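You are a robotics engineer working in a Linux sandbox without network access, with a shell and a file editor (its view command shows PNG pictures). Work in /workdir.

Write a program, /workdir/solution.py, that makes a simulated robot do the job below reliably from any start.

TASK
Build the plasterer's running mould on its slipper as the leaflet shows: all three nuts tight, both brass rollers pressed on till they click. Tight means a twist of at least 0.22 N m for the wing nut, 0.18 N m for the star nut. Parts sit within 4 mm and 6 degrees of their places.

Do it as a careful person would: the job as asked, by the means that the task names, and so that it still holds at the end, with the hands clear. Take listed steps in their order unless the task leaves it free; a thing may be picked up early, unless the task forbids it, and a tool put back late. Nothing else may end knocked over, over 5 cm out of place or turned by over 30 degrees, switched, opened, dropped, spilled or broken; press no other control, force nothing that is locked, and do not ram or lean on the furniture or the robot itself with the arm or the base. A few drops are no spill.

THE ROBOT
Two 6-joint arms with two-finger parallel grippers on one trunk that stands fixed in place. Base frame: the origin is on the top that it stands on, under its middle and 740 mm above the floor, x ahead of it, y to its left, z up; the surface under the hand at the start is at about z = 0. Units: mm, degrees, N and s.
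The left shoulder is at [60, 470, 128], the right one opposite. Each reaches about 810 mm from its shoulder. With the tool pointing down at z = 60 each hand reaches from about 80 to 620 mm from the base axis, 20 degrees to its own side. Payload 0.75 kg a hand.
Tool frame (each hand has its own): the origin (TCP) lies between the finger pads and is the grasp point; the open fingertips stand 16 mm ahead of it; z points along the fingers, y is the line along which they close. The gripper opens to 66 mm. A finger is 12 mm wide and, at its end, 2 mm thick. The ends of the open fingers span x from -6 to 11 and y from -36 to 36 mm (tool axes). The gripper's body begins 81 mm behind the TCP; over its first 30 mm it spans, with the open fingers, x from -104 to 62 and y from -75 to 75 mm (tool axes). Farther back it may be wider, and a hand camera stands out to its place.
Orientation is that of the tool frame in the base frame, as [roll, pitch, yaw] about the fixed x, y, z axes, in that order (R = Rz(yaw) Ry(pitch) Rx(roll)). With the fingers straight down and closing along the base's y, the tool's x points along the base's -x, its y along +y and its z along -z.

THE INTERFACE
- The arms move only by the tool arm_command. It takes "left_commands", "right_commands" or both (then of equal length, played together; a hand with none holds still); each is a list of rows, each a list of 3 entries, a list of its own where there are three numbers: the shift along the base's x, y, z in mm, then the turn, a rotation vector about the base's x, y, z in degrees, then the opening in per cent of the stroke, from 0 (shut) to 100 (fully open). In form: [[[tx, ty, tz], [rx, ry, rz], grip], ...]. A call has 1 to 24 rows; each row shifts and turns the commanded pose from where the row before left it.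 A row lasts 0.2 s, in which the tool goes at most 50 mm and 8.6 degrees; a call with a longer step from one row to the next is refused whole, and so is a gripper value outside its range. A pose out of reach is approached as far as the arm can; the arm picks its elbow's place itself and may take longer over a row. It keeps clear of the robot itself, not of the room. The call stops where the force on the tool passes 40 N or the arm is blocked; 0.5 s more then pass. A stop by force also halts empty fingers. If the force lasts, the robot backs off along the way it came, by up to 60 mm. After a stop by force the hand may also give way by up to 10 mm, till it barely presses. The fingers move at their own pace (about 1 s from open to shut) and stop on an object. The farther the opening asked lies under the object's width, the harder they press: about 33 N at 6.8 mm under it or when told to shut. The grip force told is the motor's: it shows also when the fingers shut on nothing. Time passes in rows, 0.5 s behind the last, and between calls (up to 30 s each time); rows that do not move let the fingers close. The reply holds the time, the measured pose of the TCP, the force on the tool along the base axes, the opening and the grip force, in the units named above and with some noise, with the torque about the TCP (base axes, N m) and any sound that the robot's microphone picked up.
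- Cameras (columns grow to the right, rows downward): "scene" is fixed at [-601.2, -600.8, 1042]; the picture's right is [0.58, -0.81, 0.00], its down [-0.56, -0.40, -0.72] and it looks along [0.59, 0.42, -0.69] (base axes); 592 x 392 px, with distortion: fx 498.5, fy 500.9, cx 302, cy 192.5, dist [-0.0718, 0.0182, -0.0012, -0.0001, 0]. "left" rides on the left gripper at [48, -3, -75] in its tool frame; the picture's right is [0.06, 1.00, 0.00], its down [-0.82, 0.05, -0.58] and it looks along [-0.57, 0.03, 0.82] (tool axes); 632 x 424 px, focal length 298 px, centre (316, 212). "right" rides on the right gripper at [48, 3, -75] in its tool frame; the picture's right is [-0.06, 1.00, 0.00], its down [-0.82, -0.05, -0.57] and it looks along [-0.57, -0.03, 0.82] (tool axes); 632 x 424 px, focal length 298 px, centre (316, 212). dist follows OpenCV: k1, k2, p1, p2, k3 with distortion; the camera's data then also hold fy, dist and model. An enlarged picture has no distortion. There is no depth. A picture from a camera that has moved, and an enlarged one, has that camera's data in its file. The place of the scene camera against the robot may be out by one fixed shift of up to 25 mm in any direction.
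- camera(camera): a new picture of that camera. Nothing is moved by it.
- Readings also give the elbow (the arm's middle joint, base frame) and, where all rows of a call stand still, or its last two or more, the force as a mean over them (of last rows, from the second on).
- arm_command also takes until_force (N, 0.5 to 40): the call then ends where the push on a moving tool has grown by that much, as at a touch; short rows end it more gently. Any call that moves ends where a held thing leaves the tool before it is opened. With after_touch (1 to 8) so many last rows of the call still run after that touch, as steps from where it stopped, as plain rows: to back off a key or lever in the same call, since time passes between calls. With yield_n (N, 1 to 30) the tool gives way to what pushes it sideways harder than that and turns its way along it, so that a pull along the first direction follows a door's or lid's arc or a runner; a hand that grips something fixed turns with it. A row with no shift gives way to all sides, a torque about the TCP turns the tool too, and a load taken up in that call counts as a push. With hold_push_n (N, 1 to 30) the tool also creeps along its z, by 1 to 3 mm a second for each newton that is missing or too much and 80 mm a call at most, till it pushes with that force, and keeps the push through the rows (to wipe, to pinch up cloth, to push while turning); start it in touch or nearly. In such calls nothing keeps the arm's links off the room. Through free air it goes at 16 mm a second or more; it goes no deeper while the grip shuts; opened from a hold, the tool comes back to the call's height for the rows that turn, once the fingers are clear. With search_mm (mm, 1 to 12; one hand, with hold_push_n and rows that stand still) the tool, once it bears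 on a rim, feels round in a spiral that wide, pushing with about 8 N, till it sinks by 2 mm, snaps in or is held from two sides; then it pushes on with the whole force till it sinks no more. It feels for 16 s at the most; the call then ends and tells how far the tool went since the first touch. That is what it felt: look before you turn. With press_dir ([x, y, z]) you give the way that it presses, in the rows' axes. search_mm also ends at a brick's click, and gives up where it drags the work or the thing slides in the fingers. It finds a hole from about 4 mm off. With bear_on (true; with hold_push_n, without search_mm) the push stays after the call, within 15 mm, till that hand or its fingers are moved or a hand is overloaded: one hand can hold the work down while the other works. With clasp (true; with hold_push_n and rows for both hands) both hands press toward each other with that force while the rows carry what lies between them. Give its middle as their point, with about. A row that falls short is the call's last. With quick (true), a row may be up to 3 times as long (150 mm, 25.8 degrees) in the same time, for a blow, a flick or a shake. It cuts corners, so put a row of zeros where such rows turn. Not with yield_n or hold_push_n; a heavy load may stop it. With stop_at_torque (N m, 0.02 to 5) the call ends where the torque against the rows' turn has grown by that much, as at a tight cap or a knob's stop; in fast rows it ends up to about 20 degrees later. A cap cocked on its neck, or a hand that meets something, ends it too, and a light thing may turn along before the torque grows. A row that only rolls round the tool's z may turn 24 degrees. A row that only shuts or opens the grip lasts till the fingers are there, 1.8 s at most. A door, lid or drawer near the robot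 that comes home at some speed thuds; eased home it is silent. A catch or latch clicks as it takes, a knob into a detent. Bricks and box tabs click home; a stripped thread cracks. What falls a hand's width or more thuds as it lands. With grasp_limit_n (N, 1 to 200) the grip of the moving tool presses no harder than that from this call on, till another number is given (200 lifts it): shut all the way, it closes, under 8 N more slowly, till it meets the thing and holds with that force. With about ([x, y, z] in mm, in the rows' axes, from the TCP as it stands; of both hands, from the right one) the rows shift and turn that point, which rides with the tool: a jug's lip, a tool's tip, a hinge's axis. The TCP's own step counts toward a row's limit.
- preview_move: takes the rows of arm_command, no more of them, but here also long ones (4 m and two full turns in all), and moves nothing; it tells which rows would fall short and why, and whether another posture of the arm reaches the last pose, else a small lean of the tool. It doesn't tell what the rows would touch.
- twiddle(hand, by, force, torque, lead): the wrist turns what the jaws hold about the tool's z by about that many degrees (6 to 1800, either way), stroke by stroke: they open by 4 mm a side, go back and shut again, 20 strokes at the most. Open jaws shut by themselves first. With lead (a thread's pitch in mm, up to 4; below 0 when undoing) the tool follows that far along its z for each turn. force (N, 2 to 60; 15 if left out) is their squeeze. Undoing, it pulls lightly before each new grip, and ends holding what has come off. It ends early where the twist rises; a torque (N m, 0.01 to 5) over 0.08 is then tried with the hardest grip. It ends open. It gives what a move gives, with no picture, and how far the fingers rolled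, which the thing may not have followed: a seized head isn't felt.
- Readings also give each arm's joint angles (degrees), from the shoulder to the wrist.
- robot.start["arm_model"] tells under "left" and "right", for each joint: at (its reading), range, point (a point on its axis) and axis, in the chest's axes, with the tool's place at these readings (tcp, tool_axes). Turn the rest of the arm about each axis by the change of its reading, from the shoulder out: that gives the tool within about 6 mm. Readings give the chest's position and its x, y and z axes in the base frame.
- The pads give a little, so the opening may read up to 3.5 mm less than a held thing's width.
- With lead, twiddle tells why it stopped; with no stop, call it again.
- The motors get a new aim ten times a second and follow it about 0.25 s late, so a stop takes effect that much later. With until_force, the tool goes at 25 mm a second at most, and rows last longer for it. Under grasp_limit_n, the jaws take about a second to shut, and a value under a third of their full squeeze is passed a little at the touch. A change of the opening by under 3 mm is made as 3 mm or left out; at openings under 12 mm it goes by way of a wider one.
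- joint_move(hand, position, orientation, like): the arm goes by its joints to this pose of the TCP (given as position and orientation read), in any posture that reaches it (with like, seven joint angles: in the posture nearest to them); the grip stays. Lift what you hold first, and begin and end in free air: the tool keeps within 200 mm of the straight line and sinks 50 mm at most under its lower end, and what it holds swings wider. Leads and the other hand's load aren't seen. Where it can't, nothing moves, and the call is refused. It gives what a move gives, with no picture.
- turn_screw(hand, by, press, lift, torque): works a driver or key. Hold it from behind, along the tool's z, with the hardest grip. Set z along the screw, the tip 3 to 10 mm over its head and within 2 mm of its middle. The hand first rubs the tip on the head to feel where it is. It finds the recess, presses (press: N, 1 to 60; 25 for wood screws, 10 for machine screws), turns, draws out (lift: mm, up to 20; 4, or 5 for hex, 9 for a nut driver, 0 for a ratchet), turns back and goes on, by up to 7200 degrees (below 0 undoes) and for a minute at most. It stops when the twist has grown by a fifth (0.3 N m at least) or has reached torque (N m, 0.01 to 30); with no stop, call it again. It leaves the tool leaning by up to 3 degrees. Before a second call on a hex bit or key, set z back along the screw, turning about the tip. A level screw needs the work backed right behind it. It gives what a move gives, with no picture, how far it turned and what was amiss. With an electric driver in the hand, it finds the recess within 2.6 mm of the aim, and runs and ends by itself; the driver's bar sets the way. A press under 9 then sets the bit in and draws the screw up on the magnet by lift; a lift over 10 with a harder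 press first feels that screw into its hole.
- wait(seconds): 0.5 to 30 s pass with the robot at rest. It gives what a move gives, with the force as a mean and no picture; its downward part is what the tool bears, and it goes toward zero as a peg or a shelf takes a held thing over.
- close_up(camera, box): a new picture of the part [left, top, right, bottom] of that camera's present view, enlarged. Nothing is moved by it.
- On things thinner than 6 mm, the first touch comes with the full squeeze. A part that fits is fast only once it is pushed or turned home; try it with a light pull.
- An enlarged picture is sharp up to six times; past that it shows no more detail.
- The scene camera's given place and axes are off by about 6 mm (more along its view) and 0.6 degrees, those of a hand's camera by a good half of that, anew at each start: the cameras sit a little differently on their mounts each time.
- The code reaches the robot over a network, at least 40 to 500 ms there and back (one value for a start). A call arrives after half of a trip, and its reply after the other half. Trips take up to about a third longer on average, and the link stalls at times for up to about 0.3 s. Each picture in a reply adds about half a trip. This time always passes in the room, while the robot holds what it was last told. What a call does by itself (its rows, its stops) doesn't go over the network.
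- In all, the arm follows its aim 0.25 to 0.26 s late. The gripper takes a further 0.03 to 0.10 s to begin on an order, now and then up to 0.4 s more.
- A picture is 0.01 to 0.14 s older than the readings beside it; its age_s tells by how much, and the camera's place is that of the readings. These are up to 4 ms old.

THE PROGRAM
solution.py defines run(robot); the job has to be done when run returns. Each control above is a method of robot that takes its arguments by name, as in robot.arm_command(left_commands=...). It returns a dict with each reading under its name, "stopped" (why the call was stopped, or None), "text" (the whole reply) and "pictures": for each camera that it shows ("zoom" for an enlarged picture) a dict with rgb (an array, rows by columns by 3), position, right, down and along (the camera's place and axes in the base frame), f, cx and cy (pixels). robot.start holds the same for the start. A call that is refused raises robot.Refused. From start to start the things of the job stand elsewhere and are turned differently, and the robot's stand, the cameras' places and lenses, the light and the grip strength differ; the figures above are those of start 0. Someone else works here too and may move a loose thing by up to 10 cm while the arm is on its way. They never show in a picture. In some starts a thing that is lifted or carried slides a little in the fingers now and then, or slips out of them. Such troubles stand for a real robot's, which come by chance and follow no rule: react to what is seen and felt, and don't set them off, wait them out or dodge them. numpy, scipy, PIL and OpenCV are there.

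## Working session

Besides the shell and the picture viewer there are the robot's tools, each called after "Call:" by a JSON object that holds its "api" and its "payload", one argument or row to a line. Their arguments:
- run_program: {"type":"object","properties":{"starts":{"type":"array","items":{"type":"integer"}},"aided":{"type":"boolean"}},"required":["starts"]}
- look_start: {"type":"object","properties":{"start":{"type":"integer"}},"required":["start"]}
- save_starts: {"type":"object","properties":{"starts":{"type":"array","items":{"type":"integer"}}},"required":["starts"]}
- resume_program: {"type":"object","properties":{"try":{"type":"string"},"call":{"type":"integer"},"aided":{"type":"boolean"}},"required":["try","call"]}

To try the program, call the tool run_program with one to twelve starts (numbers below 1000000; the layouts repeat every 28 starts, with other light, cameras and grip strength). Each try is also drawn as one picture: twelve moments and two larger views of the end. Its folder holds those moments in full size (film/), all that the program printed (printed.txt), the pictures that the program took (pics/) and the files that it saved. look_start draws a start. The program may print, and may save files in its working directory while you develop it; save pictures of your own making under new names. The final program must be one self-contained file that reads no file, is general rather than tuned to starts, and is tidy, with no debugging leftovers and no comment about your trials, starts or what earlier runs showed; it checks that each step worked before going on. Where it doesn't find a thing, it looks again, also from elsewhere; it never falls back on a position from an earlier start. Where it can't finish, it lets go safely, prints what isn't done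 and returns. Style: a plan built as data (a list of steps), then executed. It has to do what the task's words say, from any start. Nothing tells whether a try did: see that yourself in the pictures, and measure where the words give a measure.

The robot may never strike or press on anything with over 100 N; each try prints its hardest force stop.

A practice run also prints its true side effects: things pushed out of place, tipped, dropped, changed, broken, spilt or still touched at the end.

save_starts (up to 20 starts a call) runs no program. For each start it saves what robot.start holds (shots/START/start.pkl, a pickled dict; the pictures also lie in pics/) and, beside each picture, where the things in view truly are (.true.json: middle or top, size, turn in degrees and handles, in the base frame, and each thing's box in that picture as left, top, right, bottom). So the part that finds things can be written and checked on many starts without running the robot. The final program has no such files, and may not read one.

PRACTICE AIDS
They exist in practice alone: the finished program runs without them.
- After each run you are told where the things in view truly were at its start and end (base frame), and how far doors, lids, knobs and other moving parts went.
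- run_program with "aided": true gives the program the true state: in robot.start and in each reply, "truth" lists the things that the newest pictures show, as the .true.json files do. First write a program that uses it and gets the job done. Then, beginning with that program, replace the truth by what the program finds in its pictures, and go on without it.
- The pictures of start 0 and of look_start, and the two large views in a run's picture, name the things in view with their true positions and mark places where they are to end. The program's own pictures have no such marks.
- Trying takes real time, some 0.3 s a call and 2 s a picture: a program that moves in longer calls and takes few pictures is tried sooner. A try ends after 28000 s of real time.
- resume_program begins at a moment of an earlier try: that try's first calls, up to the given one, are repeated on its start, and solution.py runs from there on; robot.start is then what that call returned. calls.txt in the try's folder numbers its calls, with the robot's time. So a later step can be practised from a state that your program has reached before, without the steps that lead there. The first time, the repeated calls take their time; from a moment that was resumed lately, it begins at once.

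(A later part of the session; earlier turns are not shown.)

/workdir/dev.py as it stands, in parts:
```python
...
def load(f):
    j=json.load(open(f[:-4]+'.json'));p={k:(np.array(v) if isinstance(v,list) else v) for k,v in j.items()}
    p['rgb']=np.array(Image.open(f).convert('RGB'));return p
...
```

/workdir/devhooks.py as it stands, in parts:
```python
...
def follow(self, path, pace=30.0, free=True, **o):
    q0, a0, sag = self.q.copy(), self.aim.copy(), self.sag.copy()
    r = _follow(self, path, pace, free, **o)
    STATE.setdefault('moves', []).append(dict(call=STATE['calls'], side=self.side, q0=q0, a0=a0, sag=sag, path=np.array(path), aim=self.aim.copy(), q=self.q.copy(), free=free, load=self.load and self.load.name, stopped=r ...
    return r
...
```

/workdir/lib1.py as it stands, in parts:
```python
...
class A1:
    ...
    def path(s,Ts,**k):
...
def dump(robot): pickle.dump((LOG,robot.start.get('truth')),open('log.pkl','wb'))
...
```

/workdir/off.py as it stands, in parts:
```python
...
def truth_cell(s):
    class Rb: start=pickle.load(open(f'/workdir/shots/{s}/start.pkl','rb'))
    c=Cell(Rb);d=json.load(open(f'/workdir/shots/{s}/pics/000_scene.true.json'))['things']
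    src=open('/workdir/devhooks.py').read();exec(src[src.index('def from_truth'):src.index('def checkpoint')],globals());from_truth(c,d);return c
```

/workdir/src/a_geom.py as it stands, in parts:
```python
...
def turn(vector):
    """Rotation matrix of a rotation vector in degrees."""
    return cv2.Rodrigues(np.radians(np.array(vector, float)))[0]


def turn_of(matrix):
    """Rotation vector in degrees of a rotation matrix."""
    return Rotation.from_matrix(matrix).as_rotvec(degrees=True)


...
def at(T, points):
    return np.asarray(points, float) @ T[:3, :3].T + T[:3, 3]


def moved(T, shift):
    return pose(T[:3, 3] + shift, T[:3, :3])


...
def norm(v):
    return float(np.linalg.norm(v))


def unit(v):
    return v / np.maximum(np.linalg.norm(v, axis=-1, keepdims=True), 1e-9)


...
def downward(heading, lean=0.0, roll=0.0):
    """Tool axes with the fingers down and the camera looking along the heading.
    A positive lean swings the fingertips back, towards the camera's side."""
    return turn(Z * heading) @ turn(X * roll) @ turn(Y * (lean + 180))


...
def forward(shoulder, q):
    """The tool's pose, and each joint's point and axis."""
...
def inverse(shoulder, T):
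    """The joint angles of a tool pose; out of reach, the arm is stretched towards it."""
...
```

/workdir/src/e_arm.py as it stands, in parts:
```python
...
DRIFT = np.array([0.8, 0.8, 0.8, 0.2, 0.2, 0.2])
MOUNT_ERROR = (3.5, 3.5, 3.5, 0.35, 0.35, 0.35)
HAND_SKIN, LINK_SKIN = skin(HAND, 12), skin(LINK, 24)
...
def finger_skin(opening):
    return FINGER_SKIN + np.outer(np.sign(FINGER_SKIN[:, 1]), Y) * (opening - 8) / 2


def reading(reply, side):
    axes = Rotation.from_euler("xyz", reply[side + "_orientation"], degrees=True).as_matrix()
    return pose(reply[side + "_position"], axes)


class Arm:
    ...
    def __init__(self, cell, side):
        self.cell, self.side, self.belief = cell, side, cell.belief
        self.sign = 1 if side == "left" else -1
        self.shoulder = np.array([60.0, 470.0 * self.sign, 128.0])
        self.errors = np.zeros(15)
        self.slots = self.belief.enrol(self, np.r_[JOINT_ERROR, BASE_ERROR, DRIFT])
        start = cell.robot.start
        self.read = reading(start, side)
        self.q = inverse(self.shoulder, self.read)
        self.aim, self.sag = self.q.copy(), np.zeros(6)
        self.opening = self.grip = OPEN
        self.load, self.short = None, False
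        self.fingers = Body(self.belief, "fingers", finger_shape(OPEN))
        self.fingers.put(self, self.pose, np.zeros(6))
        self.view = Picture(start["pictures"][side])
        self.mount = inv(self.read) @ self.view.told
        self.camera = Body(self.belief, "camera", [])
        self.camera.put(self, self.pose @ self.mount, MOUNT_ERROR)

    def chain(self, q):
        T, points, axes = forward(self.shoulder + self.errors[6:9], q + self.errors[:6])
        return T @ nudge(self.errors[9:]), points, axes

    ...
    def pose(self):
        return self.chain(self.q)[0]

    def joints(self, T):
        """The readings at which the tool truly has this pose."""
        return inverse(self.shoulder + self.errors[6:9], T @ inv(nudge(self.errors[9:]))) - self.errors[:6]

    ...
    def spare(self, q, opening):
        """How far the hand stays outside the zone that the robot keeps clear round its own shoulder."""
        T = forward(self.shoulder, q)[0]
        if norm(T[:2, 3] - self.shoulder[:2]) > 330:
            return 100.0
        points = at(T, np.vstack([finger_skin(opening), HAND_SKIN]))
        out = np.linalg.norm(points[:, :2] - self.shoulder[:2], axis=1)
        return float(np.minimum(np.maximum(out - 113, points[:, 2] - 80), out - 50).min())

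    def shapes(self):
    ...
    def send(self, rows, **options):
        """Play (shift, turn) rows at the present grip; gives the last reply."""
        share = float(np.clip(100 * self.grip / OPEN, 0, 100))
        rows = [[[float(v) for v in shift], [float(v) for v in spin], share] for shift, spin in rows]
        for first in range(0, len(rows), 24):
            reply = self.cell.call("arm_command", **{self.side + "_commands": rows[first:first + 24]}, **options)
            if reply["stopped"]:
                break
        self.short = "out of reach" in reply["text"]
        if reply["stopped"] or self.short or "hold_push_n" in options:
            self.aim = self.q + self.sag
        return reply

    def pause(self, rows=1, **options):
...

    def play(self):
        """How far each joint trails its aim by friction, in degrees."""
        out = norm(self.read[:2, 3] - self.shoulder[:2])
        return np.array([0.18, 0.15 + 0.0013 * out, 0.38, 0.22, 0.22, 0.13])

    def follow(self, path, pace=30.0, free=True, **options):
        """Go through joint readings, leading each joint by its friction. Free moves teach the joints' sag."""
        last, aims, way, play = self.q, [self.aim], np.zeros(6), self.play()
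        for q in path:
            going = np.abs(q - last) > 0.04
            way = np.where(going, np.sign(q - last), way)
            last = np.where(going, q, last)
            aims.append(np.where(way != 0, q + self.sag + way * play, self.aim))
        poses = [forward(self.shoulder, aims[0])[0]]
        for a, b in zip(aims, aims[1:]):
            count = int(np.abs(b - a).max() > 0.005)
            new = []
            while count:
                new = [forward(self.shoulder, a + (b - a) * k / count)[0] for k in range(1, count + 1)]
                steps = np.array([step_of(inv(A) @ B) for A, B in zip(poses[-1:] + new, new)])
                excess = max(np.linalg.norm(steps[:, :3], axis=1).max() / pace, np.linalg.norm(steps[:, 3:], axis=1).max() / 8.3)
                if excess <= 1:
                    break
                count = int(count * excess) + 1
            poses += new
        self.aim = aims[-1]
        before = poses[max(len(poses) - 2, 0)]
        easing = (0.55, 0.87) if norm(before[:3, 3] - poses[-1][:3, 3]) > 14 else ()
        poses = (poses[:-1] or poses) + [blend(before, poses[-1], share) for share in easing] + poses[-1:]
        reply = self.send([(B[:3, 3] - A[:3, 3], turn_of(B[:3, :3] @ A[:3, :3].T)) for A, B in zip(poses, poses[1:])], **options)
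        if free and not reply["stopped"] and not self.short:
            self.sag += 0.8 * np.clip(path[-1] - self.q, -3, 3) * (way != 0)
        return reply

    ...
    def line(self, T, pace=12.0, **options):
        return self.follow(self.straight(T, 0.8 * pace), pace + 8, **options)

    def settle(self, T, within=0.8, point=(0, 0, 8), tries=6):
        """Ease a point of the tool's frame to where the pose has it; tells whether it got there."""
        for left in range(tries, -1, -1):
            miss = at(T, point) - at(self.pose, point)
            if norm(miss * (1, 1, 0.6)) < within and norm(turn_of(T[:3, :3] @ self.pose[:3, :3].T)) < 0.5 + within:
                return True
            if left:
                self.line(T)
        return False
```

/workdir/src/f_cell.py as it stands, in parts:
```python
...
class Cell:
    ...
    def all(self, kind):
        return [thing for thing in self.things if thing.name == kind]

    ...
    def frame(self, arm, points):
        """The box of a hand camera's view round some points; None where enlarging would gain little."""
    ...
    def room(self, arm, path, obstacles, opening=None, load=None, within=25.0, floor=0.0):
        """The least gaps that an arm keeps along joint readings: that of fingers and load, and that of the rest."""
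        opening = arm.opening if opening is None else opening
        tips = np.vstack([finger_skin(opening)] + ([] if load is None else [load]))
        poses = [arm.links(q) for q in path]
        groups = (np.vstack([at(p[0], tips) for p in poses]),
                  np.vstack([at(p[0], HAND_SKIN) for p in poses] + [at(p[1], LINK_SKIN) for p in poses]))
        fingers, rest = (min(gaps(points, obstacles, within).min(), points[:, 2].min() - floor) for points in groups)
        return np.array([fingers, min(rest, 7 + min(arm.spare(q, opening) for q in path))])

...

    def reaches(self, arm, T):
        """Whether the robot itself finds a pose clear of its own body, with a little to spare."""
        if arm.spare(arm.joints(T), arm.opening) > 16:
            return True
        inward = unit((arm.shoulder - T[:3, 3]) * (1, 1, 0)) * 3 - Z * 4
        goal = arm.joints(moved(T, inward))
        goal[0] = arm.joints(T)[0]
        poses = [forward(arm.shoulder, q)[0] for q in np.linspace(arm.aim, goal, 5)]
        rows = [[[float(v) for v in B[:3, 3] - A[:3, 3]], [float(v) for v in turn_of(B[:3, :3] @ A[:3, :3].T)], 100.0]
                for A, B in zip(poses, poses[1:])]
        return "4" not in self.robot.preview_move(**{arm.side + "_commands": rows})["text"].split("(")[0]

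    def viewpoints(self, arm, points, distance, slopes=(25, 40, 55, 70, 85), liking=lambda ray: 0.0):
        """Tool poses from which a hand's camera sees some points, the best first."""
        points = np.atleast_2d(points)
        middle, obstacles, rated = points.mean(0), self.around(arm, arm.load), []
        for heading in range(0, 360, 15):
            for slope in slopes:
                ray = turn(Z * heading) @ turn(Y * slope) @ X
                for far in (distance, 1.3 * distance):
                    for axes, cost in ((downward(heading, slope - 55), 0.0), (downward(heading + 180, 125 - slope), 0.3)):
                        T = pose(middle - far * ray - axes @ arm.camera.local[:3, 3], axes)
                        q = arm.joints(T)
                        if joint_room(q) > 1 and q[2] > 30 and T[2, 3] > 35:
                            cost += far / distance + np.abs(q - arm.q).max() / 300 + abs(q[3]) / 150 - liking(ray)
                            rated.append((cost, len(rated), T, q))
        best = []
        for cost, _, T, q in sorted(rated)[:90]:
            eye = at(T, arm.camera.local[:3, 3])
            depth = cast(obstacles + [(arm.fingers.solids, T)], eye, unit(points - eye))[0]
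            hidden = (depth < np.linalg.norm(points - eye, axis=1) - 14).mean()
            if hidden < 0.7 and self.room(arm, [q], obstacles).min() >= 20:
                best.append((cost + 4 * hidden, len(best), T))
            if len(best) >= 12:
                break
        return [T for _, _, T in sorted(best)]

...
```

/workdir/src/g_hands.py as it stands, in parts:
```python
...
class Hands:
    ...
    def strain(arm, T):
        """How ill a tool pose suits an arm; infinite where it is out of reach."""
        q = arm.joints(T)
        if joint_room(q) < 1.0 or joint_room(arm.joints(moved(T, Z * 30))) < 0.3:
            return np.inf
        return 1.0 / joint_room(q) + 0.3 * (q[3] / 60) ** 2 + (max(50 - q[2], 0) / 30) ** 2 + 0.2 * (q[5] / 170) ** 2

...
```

```bash
cd /workdir && cat > an2.py <<'E'
exec(open('off.py').read())
from scipy.optimize import least_squares
KP=np.array([43,265,227,10.4,37,10.4])
def torques(sh,q):
    T,pts,ax=forward(sh,q)
    up=unit(pts[2]-pts[1]);fo=unit(pts[3]-pts[2])
    def col(v,first,last=6):  # moment vector v (m) acting on joints < last
        return np.array([ax[j]@np.cross(v,-Z) if j<last else 0 for j in range(6)])
    return np.array([col(up,0,2),col(np.cross(ax[1],up),0,2),col(fo,0,3),col(T[:3,2],0),col(T[:3,0],0)]).T
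D={}
for s in (3,5,10):
    M=pickle.load(open(f'runs/017_start{s}/moves.pkl','rb'))
    for side in('left','right'):
        sh=np.array([60,470*(1 if side=='left' else -1),128.])
        m=[x for x in M if x['side']==side and not x['stopped']]
        A=[forward(sh,x['aim'])[0] for x in m];Q=np.array([x['q'] for x in m]);dq=np.array([x['q']-x['q0'] for x in m]);da=np.array([x['aim']-x['a0'] for x in m])
        G=np.array([torques(sh,q) for q in Q])
        small=np.abs(dq).max(1)<9
        ok=(np.abs(dq)>0.45)&(np.sign(dq)==np.sign(da))&small[:,None]
        def res(p,full=False):
            a=np.array([inverse(sh,pose(T[:3,3]+p[:3],T[:3,:3]@turn(p[3:6]))) for T in A])
            tau=G@p[6:11]
            sag=np.degrees(-tau/KP)
            fr=p[11:17]+p[17:23]*np.abs(sag)
            r=(a-Q-sag-np.sign(da)*fr)
            if full: return r,a-Q-sag,sag,fr
            return np.r_[r[ok],0.05*p[17:23]]
        f=least_squares(res,np.zeros(23),loss='soft_l1',f_scale=.15);p=f.x
        r,e,sag,fr=res(p,True)
        st=pickle.load(open(f'shots/{s}/start.pkl','rb'));R0=reading(st,side)
        print(s,side,'off',p[:6],'mom',p[6:11],'fr',p[11:17],p[17:23],'rms',np.array([r[ok[:,j],j].std() for j in range(6)]))
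        print('    start',R0[:3,3],'->',R0[:3,3]+p[:3],Rotation.from_matrix(R0[:3,:3]@turn(p[3:6])).as_euler('xyz',degrees=True))
        D[s,side]=dict(e=e,sag=sag,fr=fr,dq=dq,da=da,Q=Q,small=small,G=G)
pickle.dump(D,open('an2.pkl','wb'))
E
python3 an2.py | sed 's/  */ /g'
```

```text
3 left off [-0.27 0.86 5.46 -0.1 -0.96 0.08] mom [4.56 2.95 1.01 0.08 0.02] fr [ 0.11 -0.07 0.48 0.05 0.18 0.08] [ 0. 0.75 -0.1 0.05 0.87 0.05] rms [0.16 0.14 0.25 0.13 0.21 0.2 ]
 start [395.8 469.8 204. ] -> [395.53 470.66 209.46] [179.9 0.36 179.82]
3 right off [ 1.63 -0.52 5.18 -0.17 -1.09 0.11] mom [ 4.68 0.91 1.59 0.1 -0.02] fr [0.19 0.2 1.68 0.13 0.12 0.2 ] [ 0. 0.62 -2.92 0.12 0.59 -0.06] rms [0.16 0.13 0.2 0.11 0.2 0.2 ]
 start [ 395.1 -470.5 203. ] -> [ 396.73 -471.02 208.18] [179.73 0.19 179.88]
5 left off [-0.65 0.8 5.89 -0.09 -0.92 -0.06] mom [4.35 1.86 1.45 0.26 0.01] fr [0.18 0.13 0.36 0.21 0.19 0.13] [ 0. 0.6 0.45 -0.62 0.64 -0.01] rms [0.11 0.15 0.25 0.14 0.19 0.19]
 start [396.8 469.2 282.5] -> [396.15 470. 288.39] [ 179.81 0.12 -179.95]
5 right off [ 0.35 0.05 4.7 -0.23 -0.76 -0.01] mom [3.84 0.22 2.13 0.05 0.03] fr [0.19 0.23 0.72 0.13 0.19 0.11] [ 0. 0.5 -0.41 -0.05 0.7 0.11] rms [0.15 0.13 0.23 0.09 0.18 0.18]
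 start [ 374.1 -388. 288.5] -> [ 374.45 -387.95 293.2 ] [-179.83 0.06 -179.88]
10 left off [-0.78 0.05 5.36 -0.04 -1.03 -0.09] mom [ 3.76 2.48 1.16 0.06 -0.03] fr [ 0.16 -0.02 0.33 0.09 0.15 0.16] [-0. 0.72 0.44 1.41 0.03 -0.24] rms [0.16 0.14 0.18 0.08 0.19 0.23]
 start [396. 469. 237.3] -> [395.22 469.05 242.66] [ 179.86 0.23 -179.91]
10 right off [-0.26 -0.85 3.32 -0.36 -0.85 0.03] mom [ 3.94 3.39 0.61 0.13 -0.01] fr [ 0.15 -0.18 0.8 0.05 0.12 0.18] [ 0. 0.81 -1.98 0.32 1.5 -0.03] rms [0.13 0.07 0.2 0.12 0.17 0.19]
 start [ 307.2 -375.4 242.9] -> [ 306.94 -376.25 246.22] [179.94 0.15 179.97]
```

```bash
cd /workdir && cat > an3.py <<'E'
exec(open('off.py').read())
from scipy.optimize import least_squares
KP=np.array([43,265,227,10.4,37,10.4])
def torques(sh,q):
    T,pts,ax=forward(sh,q)
    up=unit(pts[2]-pts[1]);fo=unit(pts[3]-pts[2])
    def col(v,last=6):
        return np.array([ax[j]@np.cross(v,-Z) if j<last else 0 for j in range(6)])
    return np.array([col(up,2),col(np.cross(ax[1],up),2),col(fo,3),col(T[:3,2]),col(T[:3,0])]).T
S=[]
for s in (3,5,10):
    M=pickle.load(open(f'runs/017_start{s}/moves.pkl','rb'))
    for side in('left','right'):
        sh=np.array([60,470*(1 if side=='left' else -1),128.])
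        m=[x for x in M if x['side']==side and not x['stopped']]
        R0=reading(pickle.load(open(f'shots/{s}/start.pkl','rb')),side)
        dR=R0[:3,:3].T@downward(0)
        A=[forward(sh,x['aim'])[0] for x in m];Q=np.array([x['q'] for x in m]);dq=np.array([x['q']-x['q0'] for x in m]);da=np.array([x['aim']-x['a0'] for x in m])
        G=np.array([torques(sh,q) for q in Q])
        small=np.abs(dq).max(1)<9
        ok=(np.abs(dq)>0.35)&(np.sign(dq)==np.sign(da))&small[:,None]
        S.append(dict(s=s,side=side,sh=sh,A=A,Q=Q,dq=dq,da=da,G=G,small=small,ok=ok,dR=dR,R0=R0))
def one(d,p,o):
    a=np.array([inverse(d['sh'],pose(T[:3,3]+o[:3],T[:3,:3]@d['dR']@turn(o[3:]))) for T in d['A']])
    sag=np.degrees(-(d['G']@p[:5])/KP)
    fr=p[5:11]+p[11:17]*np.abs(sag)
    return a-d['Q']-sag,sag,fr
def res(p):
    out=[0.02*p[11:17]]
    for i,d in enumerate(S):
        o=p[17+6*i:23+6*i];e,sag,fr=one(d,p,o);out+=[(e-np.sign(d['da'])*fr)[d['ok']],o[3:]*3]
    return np.concatenate(out)
p0=np.zeros(17+36);p0[:5]=4,1,1.5,.2,0
f=least_squares(res,p0,loss='soft_l1',f_scale=.15);p=f.x
print('mom',p[:5],'c',p[5:11],'mu',p[11:17])
import matplotlib;matplotlib.use('Agg');import matplotlib.pyplot as plt
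fig,ax=plt.subplots(3,6,figsize=(18,9))
for i,d in enumerate(S):
    o=p[17+6*i:23+6*i];e,sag,fr=one(d,p,o);r=e-np.sign(d['da'])*fr
    print(d['s'],d['side'],o,d['R0'][:3,3]+o[:3],'rms',np.array([r[d['ok'][:,j],j].std() for j in range(6)]),'fr excess',np.array([(r*np.sign(d['da']))[d['ok'][:,j],j].mean() for j in range(6)]))
    d.update(e=e,sag=sag,fr=fr)
    for j in range(6):
        k=d['small'];ax[0,j].plot(d['dq'][k,j],e[k,j],'.',ms=3);ax[0,j].set_xlim(-3,3)
        k=d['ok'][:,j];ax[1,j].plot(sag[k,j] if j else d['Q'][k,0],(e+sag)[k,j],'.',ms=3)
        ax[2,j].plot(d['Q'][k,j],r[k,j],'.',ms=3)
plt.tight_layout();plt.savefig('v/a.png',dpi=80)
pickle.dump(S,open('an3.pkl','wb'))
E
python3 an3.py | sed 's/  */ /g'
```

```text
mom [ 4.21 1.51 1.54 0.08 -0. ] c [0.16 0.11 1.66 0.12 0.16 0.14] mu [ 0. 0.64 -3.04 0.08 0.72 -0.03]Traceback (most recent call last):
  File "/workdir/an3.py", line 36, in <module>
    import matplotlib;matplotlib.use('Agg');import matplotlib.pyplot as plt
    ^^^^^^^^^^^^^^^^^
ModuleNotFoundError: No module named 'matplotlib'
```

View /workdir/v/a.png

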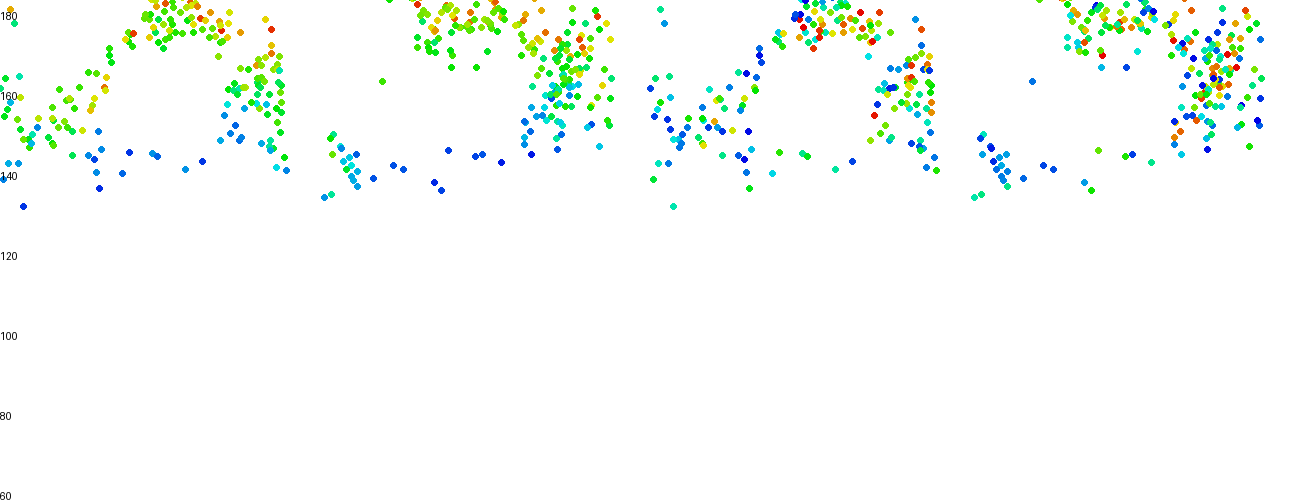

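```bash
cd /workdir && cat > plot.py <<'E'
import cv2,numpy as np
COL=[(200,0,0),(0,140,0),(0,0,220),(200,120,0),(160,0,160),(0,150,150),(90,90,90)]
class Fig:
    def __init__(s,r,c,w=260,h=240): s.r,s.c,s.w,s.h=r,c,w,h;s.d={}
    def add(s,i,j,x,y): s.d.setdefault((i,j),[]).append((np.array(x,float),np.array(y,float)))
    def save(s,f):
        im=np.full((s.r*s.h,s.c*s.w,3),255,np.uint8)
        for (i,j),L in s.d.items():
            x=np.concatenate([a for a,b in L]);y=np.concatenate([b for a,b in L])
            if not len(x): continue
            x0,x1,y0,y1=x.min(),x.max()+1e-6,y.min(),y.max()+1e-6
            P=lambda a,b:(int(j*s.w+8+(a-x0)/(x1-x0)*(s.w-16)),int(i*s.h+s.h-20-(b-y0)/(y1-y0)*(s.h-28)))
            if x0<0<x1: cv2.line(im,P(0,y0),P(0,y1),(200,200,200))
            if y0<0<y1: cv2.line(im,P(x0,0),P(x1,0),(200,200,200))
            for k,(a,b) in enumerate(L):
                for u,v in zip(a,b): cv2.circle(im,P(u,v),1,COL[k%7],-1)
            cv2.putText(im,'x %.1f..%.1f y %.2f..%.2f'%(x0,x1,y0,y1),(j*s.w+4,i*s.h+s.h-5),0,.42,(0,0,0))
            cv2.rectangle(im,(j*s.w,i*s.h),(j*s.w+s.w,i*s.h+s.h),(0,0,0))
        cv2.imwrite(f,im)
E
python3 - <<'E'
s=open('/workdir/an3.py').read()
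s=s.replace("import matplotlib;matplotlib.use('Agg');import matplotlib.pyplot as plt\nfig,ax=plt.subplots(3,6,figsize=(18,9))","from plot import Fig;F=Fig(3,6)")
s=s.replace("ax[0,j].plot(d['dq'][k,j],e[k,j],'.',ms=3);ax[0,j].set_xlim(-3,3)","F.add(0,j,d['dq'][k,j].clip(-3,3),e[k,j])")
s=s.replace("ax[1,j].plot(sag[k,j] if j else d['Q'][k,0],(e+sag)[k,j],'.',ms=3)","F.add(1,j,sag[k,j] if j else d['Q'][k,0],(e+sag)[k,j])")
s=s.replace("ax[2,j].plot(d['Q'][k,j],r[k,j],'.',ms=3)","F.add(2,j,d['Q'][k,j],r[k,j])")
s=s.replace("plt.tight_layout();plt.savefig('v/a.png',dpi=80)","F.save('v/a.png')")
open('/workdir/an3.py','w').write(s)
E
python3 an3.py | sed 's/  */ /g'
```

```text
mom [ 4.21 1.51 1.54 0.08 -0. ] c [0.16 0.11 1.66 0.12 0.16 0.14] mu [ 0. 0.64 -3.04 0.08 0.72 -0.03]
3 left [ 0.33 0.48 5.36 -0.06 -0.36 0.14] [396.13 470.28 209.36] rms [0.16 0.17 0.25 0.12 0.22 0.19] fr excess [-0.05 0.06 -0.02 -0.05 0.02 -0.04]
3 right [ 1.37 -0.51 5.34 -0.26 -0.12 0.08] [ 396.47 -471.01 208.34] rms [0.18 0.14 0.2 0.14 0.19 0.21] fr excess [ 0.02 -0. 0.01 0.02 -0.04 0.06]
5 left [-0.5 0.63 5.76 -0.18 -0.14 -0.04] [396.3 469.83 288.26] rms [0.12 0.15 0.25 0.14 0.21 0.2 ] fr excess [0.01 0.01 0.03 0.04 0.04 0. ]
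5 right [-0. -0.5 4.76 0.15 -0.15 -0.11] [ 374.1 -388.5 293.26] rms [0.16 0.16 0.22 0.14 0.18 0.19] fr excess [ 0.01 -0.05 0. 0. 0.02 -0.01]
10 left [-0.29 -0.25 5.37 -0.12 -0.15 -0.06] [395.71 468.75 242.67] rms [0.14 0.14 0.21 0.11 0.2 0.23] fr excess [ 0. -0.01 -0.03 0. -0.01 0.02]
10 right [ 0.3 -0.09 3.45 -0.04 -0.05 0.02] [ 307.5 -375.49 246.35] rms [0.14 0.11 0.2 0.11 0.18 0.19] fr excess [ 0. -0.03 0.02 -0.01 0.02 0.02]
```

View /workdir/v/a.png

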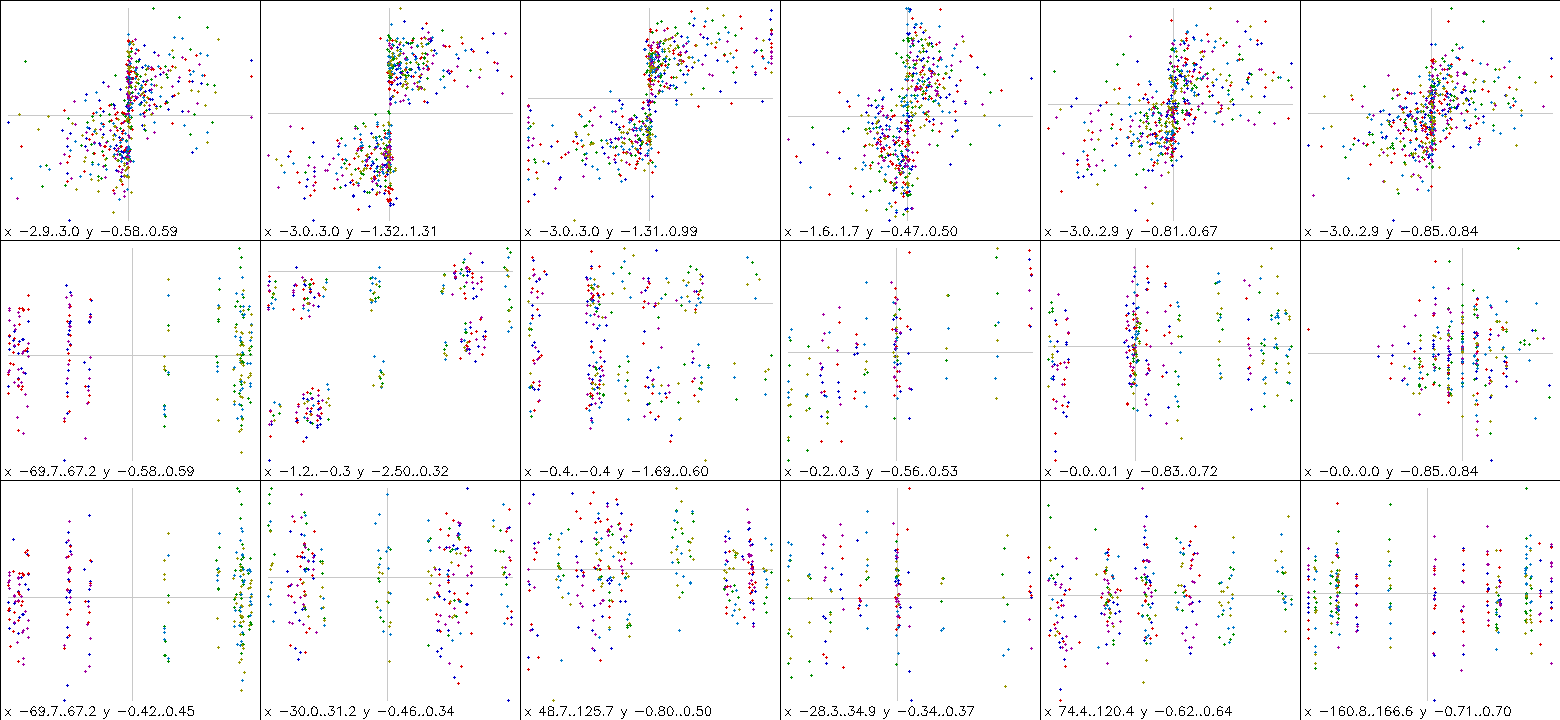

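```bash
cd /workdir && cat > an4.py <<'E'
exec(open('off.py').read())
S=pickle.load(open('an3.pkl','rb'))
R=[];
for d in S:
    r=d['e']-np.sign(d['da'])*d['fr'];r[~d['ok']]=np.nan;d['r']=r;R.append(r)
R=np.vstack(R);DA=np.vstack([d['da'] for d in S]);DQ=np.vstack([d['dq'] for d in S])
def cor(a,b):
    k=np.isfinite(a)&np.isfinite(b);return np.corrcoef(a[k],b[k])[0,1]
print('cross');print(np.array([[cor(R[:,i],R[:,j]) for j in range(6)] for i in range(6)]))
for lag in(1,2,3,5,8,12): print('lag',lag,np.array([cor(R[lag:,j],R[:-lag,j]) for j in range(6)]))
print('vs da',np.array([[cor(R[:,i],DA[:,j]) for j in range(6)] for i in range(6)]))
print('vs prev da',np.array([cor(R[1:,i],DA[:-1,i].clip(-3,3)) for i in range(6)]))
# pauses
for d in S:
    k=np.abs(d['da']).max(1)<1e-6
    print(d['s'],d['side'],'pause dq rms',d['dq'][k].std(0))
E
python3 an4.py; cat runs/017_start3/calls.txt | sed -n 1,14p
```

```text
cross
[[ 1.    0.03  0.16 -0.42 -0.18  0.74]
 [ 0.03  1.   -0.74  0.13  0.51 -0.05]
 [ 0.16 -0.74  1.   -0.17 -0.78  0.17]
 [-0.42  0.13 -0.17  1.    0.13 -0.21]
 [-0.18  0.51 -0.78  0.13  1.   -0.22]
 [ 0.74 -0.05  0.17 -0.21 -0.22  1.  ]]
lag 1 [0.52 0.24 0.32 0.43 0.21 0.2 ]
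lag 2 [ 0.31  0.13  0.16  0.14  0.27 -0.  ]
lag 3 [0.28 0.1  0.02 0.55 0.2  0.09]
lag 5 [ 0.34  0.09 -0.19 -0.05  0.08  0.1 ]
lag 8 [ 0.17 -0.23 -0.06  0.41 -0.19  0.02]
lag 12 [ 0.02 -0.14  0.04  0.06 -0.05 -0.04]
vs da [[ 0.09 -0.05  0.01 -0.    0.05  0.11]
 [-0.05  0.1  -0.11 -0.02  0.12 -0.06]
 [ 0.03 -0.19  0.16 -0.03 -0.15  0.03]
 [ 0.02  0.05 -0.05  0.18  0.05  0.01]
 [-0.01  0.28 -0.22  0.01  0.17 -0.03]
 [ 0.09 -0.04  0.   -0.    0.04  0.16]]
vs prev da [ 0.01 -0.08 -0.12 -0.05 -0.17  0.02]
3 left pause dq rms [0.02 0.05 0.08 0.03 0.08 0.04]
3 right pause dq rms [0.03 0.04 0.07 0.04 0.06 0.03]
5 left pause dq rms [0.03 0.04 0.06 0.04 0.06 0.07]
5 right pause dq rms [0.03 0.05 0.06 0.04 0.06 0.05]
10 left pause dq rms [0.03 0.04 0.07 0.04 0.07 0.03]
10 right pause dq rms [0.04 0.03 0.05 0.04 0.04 0.06]
1 4.4 s arm_command
2 5.5 s arm_command
3 6.7 s arm_command
4 7.6 s arm_command
5 8.5 s arm_command
6 9.4 s arm_command
7 10.3 s arm_command
8 11.2 s arm_command
9 12.2 s arm_command
10 13.1 s arm_command
11 14.0 s arm_command
12 18.9 s arm_command
13 20.0 s arm_command
14 20.9 s arm_command
```

```bash
cd /workdir && cat >> an4.py <<'E'
print('----')
U=[];C=[];DX=[]
for d in S:
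    A=d['A'];dx=np.array([np.zeros(3)]+[b[:3,3]-a[:3,3] for a,b in zip(A,A[1:])]);n=np.linalg.norm(dx,axis=1)
    U.append(d['da']/np.maximum(n,1e-3)[:,None]);DX.append(n)
    for i in range(len(A)):
        if np.isfinite(d['r'][i][[0,1,2,4]]).all():
            r=np.nan_to_num(d['r'][i]);T0=forward(d['sh'],d['Q'][i])[0];T1=forward(d['sh'],d['Q'][i]+r)[0]
            C.append(np.r_[T1[:3,3]-T0[:3,3],turn_of(T1[:3,:3]@T0[:3,:3].T),dx[i]])
U=np.vstack(U);C=np.array(C);DX=np.concatenate(DX)
print('vs unit dir',np.array([cor(R[:,i],U[:,i]) for i in range(6)]))
print(len(C),C.std(0));print(C[:25])
for lo,hi in((0,4),(4,7),(7,11),(11,40)):
    k=(DX>lo)&(DX<hi);print(lo,hi,np.nanstd(R[k],axis=0),np.isfinite(R[k]).sum(0))
E
python3 an4.py | sed -n '/----/,$p'
```

```text
----
vs unit dir [0.04 0.08 0.14 0.14 0.19 0.14]
105 [0.81 0.61 0.8  0.14 0.11 0.14 8.12 8.97 9.  ]
[[  1.71  -0.85   1.03  -0.11  -0.24  -0.1    2.42  -8.74  -8.05]
 [  0.27   0.95   1.     0.06   0.03   0.03 -12.31   3.19  -5.59]
 [ -0.71   0.15  -0.64   0.22   0.11  -0.16  13.68  -6.16 -15.67]
 [ -0.63   0.21   0.8    0.04  -0.01   0.15  -4.8   13.28  11.05]
 [  1.11   1.03   1.01  -0.25  -0.23  -0.03  -9.04   4.38   1.42]
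 [  0.21   1.2   -0.32   0.02   0.01   0.14   8.61  -3.83   3.96]
 [ -0.09  -0.23   1.07  -0.36   0.05   0.19 -13.1   -1.02   7.36]
 [ -0.68  -0.03   0.69   0.     0.    -0.01   2.83  19.24  13.92]
 [  0.38  -0.32   0.4    0.11   0.05  -0.06   0.6  -22.48 -14.96]
 [ -1.53   0.09   1.62  -0.36  -0.05  -0.05  -0.16   8.42   8.83]
 [  0.72  -0.69   2.08  -0.33  -0.12  -0.06  -8.74   2.32   7.96]
 [  0.26   0.53   1.     0.11  -0.04   0.27   2.73  -6.38   9.56]
 [  1.19   0.08   1.12  -0.3   -0.4    0.02  -2.55   6.76  -1.6 ]
 [  0.24   1.25  -0.77   0.11   0.17   0.14   8.9  -11.13   3.82]
 [ -0.14   0.24   0.32  -0.06  -0.07  -0.01 -10.44  15.43  -2.28]
 [  0.01   0.5   -1.13   0.14   0.04   0.01  -4.83  11.36  -3.03]
 [ -0.06  -1.37   1.85  -0.16  -0.14  -0.01   4.02   0.57 -10.8 ]
 [ -0.07  -0.55   0.86  -0.09  -0.01  -0.03   2.42   9.89  -0.69]
 [  1.86   0.75   0.45   0.    -0.07  -0.06  -1.54 -16.4   -5.15]
 [  0.8   -0.29   0.34  -0.     0.01  -0.01   2.45 -11.08   0.53]
 [  1.73  -0.53   0.05   0.08  -0.25  -0.03   7.13  -8.28   9.81]
 [  0.66   0.5    0.17  -0.04  -0.04   0.15   2.5    7.25  15.16]
 [ -0.77   0.88  -1.97   0.02  -0.24  -0.24 -19.2   -2.56  11.28]
 [ -0.61  -0.05  -1.17   0.01  -0.19  -0.05  17.21   5.78 -11.57]
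 [  0.81   0.28   0.24   0.07  -0.04  -0.01   3.61  -4.22  -5.57]]
0 4 [0.15 0.1  0.18 0.09 0.11 0.17] [ 8 19 27 13 17 14]
4 7 [0.14 0.15 0.22 0.14 0.18 0.2 ] [25 31 31 14 29 30]
7 11 [0.16 0.13 0.21 0.13 0.2  0.22] [70 71 88 47 90 73]
11 40 [0.15 0.16 0.23 0.13 0.2  0.2 ] [136 141 148  76 146 158]
```

```bash
cd /workdir
python3 - <<'E'
s=open('/workdir/src/e_arm.py').read()
s=s.replace('''MOUNT_ERROR =''','''STIFFNESS = np.array([43.0, 265.0, 227.0, 10.4, 37.0, 10.4])
MOUNT_ERROR =''')
s=s.replace('''def reading(reply, side):''','''def give(q):
    """How far each joint's aim lies off its reading by gravity, and how much more either way by friction."""
    forearm = np.sin(np.radians(q[1] + q[2]))
    sag = -np.array([0, 0.97 * np.sin(np.radians(q[1] + 31)) + 0.33 * forearm, 0.39 * forearm, 0, 0, 0])
    return sag, np.array([0.16, 0.11 + 0.64 * abs(sag[1]), 0.48, 0.13, 0.19, 0.14])


def reading(reply, side):''')
s=s.replace('''        self.aim, self.sag = self.q.copy(), np.zeros(6)
''','''        self.aim = inverse(self.shoulder, pose(self.read[:3, 3] + 5 * Z, downward(0)))
        self.doubt = np.full(6, 0.05)
''')
s=s.replace('''        points = at(T, np.vstack([finger_skin(opening), HAND_SKIN]))
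        out = np.linalg.norm(points[:, :2] - self.shoulder[:2], axis=1)
        return float(np.minimum(np.maximum(out - 113, points[:, 2] - 80), out - 50).min())
''','''        points = at(T, np.vstack([finger_skin(opening), HAND_SKIN]))
        out = np.linalg.norm(points[:, :2] - self.shoulder[:2], axis=1)
        return float(np.hypot(out, 1.33 * (points[:, 2] - 47).clip(0)).min() - 109)
''')
s=s.replace('''            self.aim = self.q + self.sag
        return reply
''','''            self.forget_aim()
        return reply

    def forget_aim(self):
        """The robot has changed its aim by itself."""
        self.aim, self.doubt = self.q + give(self.q)[0], np.full(6, 0.5)
''')
a=s.index('    def play(self):');b=s.index('        poses = [forward(self.shoulder, aims[0])[0]]')
s=s[:a]+'''    def strain(self, force, point):
        """The degrees by which each joint's aim has to lead for a force at a point of the tool's frame."""
        T, points, axes = self.chain(self.q)
        return np.degrees(np.cross(axes, at(T, point) - points) @ force / 1000 / STIFFNESS)

    def follow(self, path, pace=30.0, free=True, push=np.zeros(6), **options):
        """Go through joint readings, leading each joint by its sag, its friction and a push.
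        A free move shows where the robot's aim really lies."""
        last, aims, way = self.q, [self.aim], np.zeros(6)
        for q in path:
            going = np.abs(q - last) > 0.05
            way = np.where(going, np.sign(q - last), way)
            last = np.where(going, q, last)
            sag, play = give(q)
            aims.append(q + sag + way * (play - 0.04) + push)
'''+s[b:]
s=s.replace('''        if free and not reply["stopped"] and not self.short:
            self.sag += 0.8 * np.clip(path[-1] - self.q, -3, 3) * (way != 0)
''','''        self.doubt += 0.001 + 0.0003 * np.abs(aims[-1] - aims[0]).max()
        if free and not reply["stopped"] and not self.short:
            miss = self.q - path[-1]
            gain = self.doubt / (self.doubt + 0.035) * ((way != 0) | (np.abs(miss) > 0.15))
            self.aim = self.aim + gain * np.clip(miss, -2, 2)
            self.doubt = self.doubt * (1 - gain) + 0.1 * miss ** 2 * (np.abs(miss) > 0.5)
''')
s=s.replace("def settle(self, T, within=0.8, point=(0, 0, 8), tries=6):","def settle(self, T, within=0.8, point=(0, 0, 8), tries=8):")
open('/workdir/src/e_arm.py','w').write(s)

s=open('/workdir/src/f_cell.py').read()
a=s.index('    def reaches(self, arm, T):');b=s.index('    def viewpoints(')
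s=s[:a]+'''    def reaches(self, arm, T):
        """Whether the robot itself finds a pose clear of its own body, with a little to spare."""
        q = arm.joints(T)
        if arm.spare(q, arm.opening) > 18:
            return True
        poses = [forward(arm.shoulder, a)[0] for a in np.linspace(arm.aim, q + give(q)[0], 5)]
        poses[-1] = moved(poses[-1], unit((arm.shoulder - poses[-1][:3, 3]) * (1, 1, 0)) * 2.5)
        rows = [[[float(v) for v in B[:3, 3] - A[:3, 3]], [float(v) for v in turn_of(B[:3, :3] @ A[:3, :3].T)], 100.0]
                for A, B in zip(poses, poses[1:])]
        return "4" not in self.robot.preview_move(**{arm.side + "_commands": rows})["text"].split("(")[0]

'''+s[b:]
s=s.replace("min(rest, 7 + min(arm.spare(q, opening) for q in path))","min(rest, 9 + min(arm.spare(q, opening) for q in path))")
open('/workdir/src/f_cell.py','w').write(s)
s=open('/workdir/devhooks.py').read()
s=s.replace("q0, a0, sag = self.q.copy(), self.aim.copy(), self.sag.copy()","q0, a0, sag = self.q.copy(), self.aim.copy(), self.doubt.copy()")
open('/workdir/devhooks.py','w').write(s)
E
grep -h "preview" runs/01[3-6]_start2/log.txt | head; grep -rh -A6 "fall short" runs/015_start2/printed.txt runs/014_start2/printed.txt | head -20; cat exp1.py
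```

```text
[117 0s] preview right hand would fall short: row 4 (row 4: the arm would mee
[118 0s] preview right hand would fall short: row 4 (row 4: the arm would mee
[119 0s] preview right hand would fall short: row 4 (row 4: the arm would mee
[120 0s] preview right hand would fall short: row 4 (row 4: the arm would mee
[120 0s] {'in_preview_move': 1} cpu 1
def run(robot):
    robot=Counted(robot);t0=time.time()
    c=Cell(robot);from_truth(c,robot.start['truth']);L,R=c.arms
    S,K=c.one('slipper'),c.one('stock')
    try:
        for A in c.arms:
            log(A.side,'mount',step_of(inv(A.mount)@A.camera.local))
            for k in range(2):
                c.go_and_see(A,at(S.pose,[[0,100*A.sign*(1-k),22]]),260,slopes=(55,70),liking=lambda r:(r[0] if k else -r[0])*1.)
                c.look(A,[S]+[t for t in c.things if t is not S and t.name!='leaflet']);log('err',A.errors)
            c.park(A)
        checkpoint(c,'seen')
        # accuracy of positioning
        for A in c.arms:
            for i in range(3):
                T=pose(at(S.pose,[42,107*A.sign,100]),downward(-90*A.sign+20*i))
                c.travel(A,moved(T,Z*40));log('travel miss',T[:3,3]+Z*40-A.pose[:3,3])
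                for d in (25,0,0,0,0):
                    A.line(moved(T,Z*d));log('  miss',T[:3,3]+Z*d-A.pose[:3,3],turn_of(T[:3,:3]@A.pose[:3,:3].T))
                c.look(A,[S])
                A.line(moved(T,Z*-15));log('  down miss',T[:3,3]-Z*15-A.pose[:3,3]);A.line(moved(T,Z*40))
            # stiffness
            A.set_grip(0);T=pose(at(S.pose,[0,70*A.sign,22+15.5]),downward(-90*A.sign))
            c.travel(A,moved(T,Z*40));A.settle(moved(T,Z*10));c.look(A,[S]);T=pose(at(S.pose,[0,70*A.sign,22+15.5]),downward(-90*A.sign))
            for d in (4,2,0,-2,-4,-7,-10,-15,-20,-10,0,5):
                r=A.follow([A.joints(moved(T,Z*d))],free=d>0);r=A.pause(2);log('press',d,A.pose[:3,3]-T[:3,3],r[A.side+'_force'])
                if d in(-2,-20): c.look(A,[S])
            A.line(moved(T,Z*50));A.set_grip(OPEN);c.park(A)
    except Exception: log(traceback.format_exc())
    finish();print('real',time.time()-t0)
```

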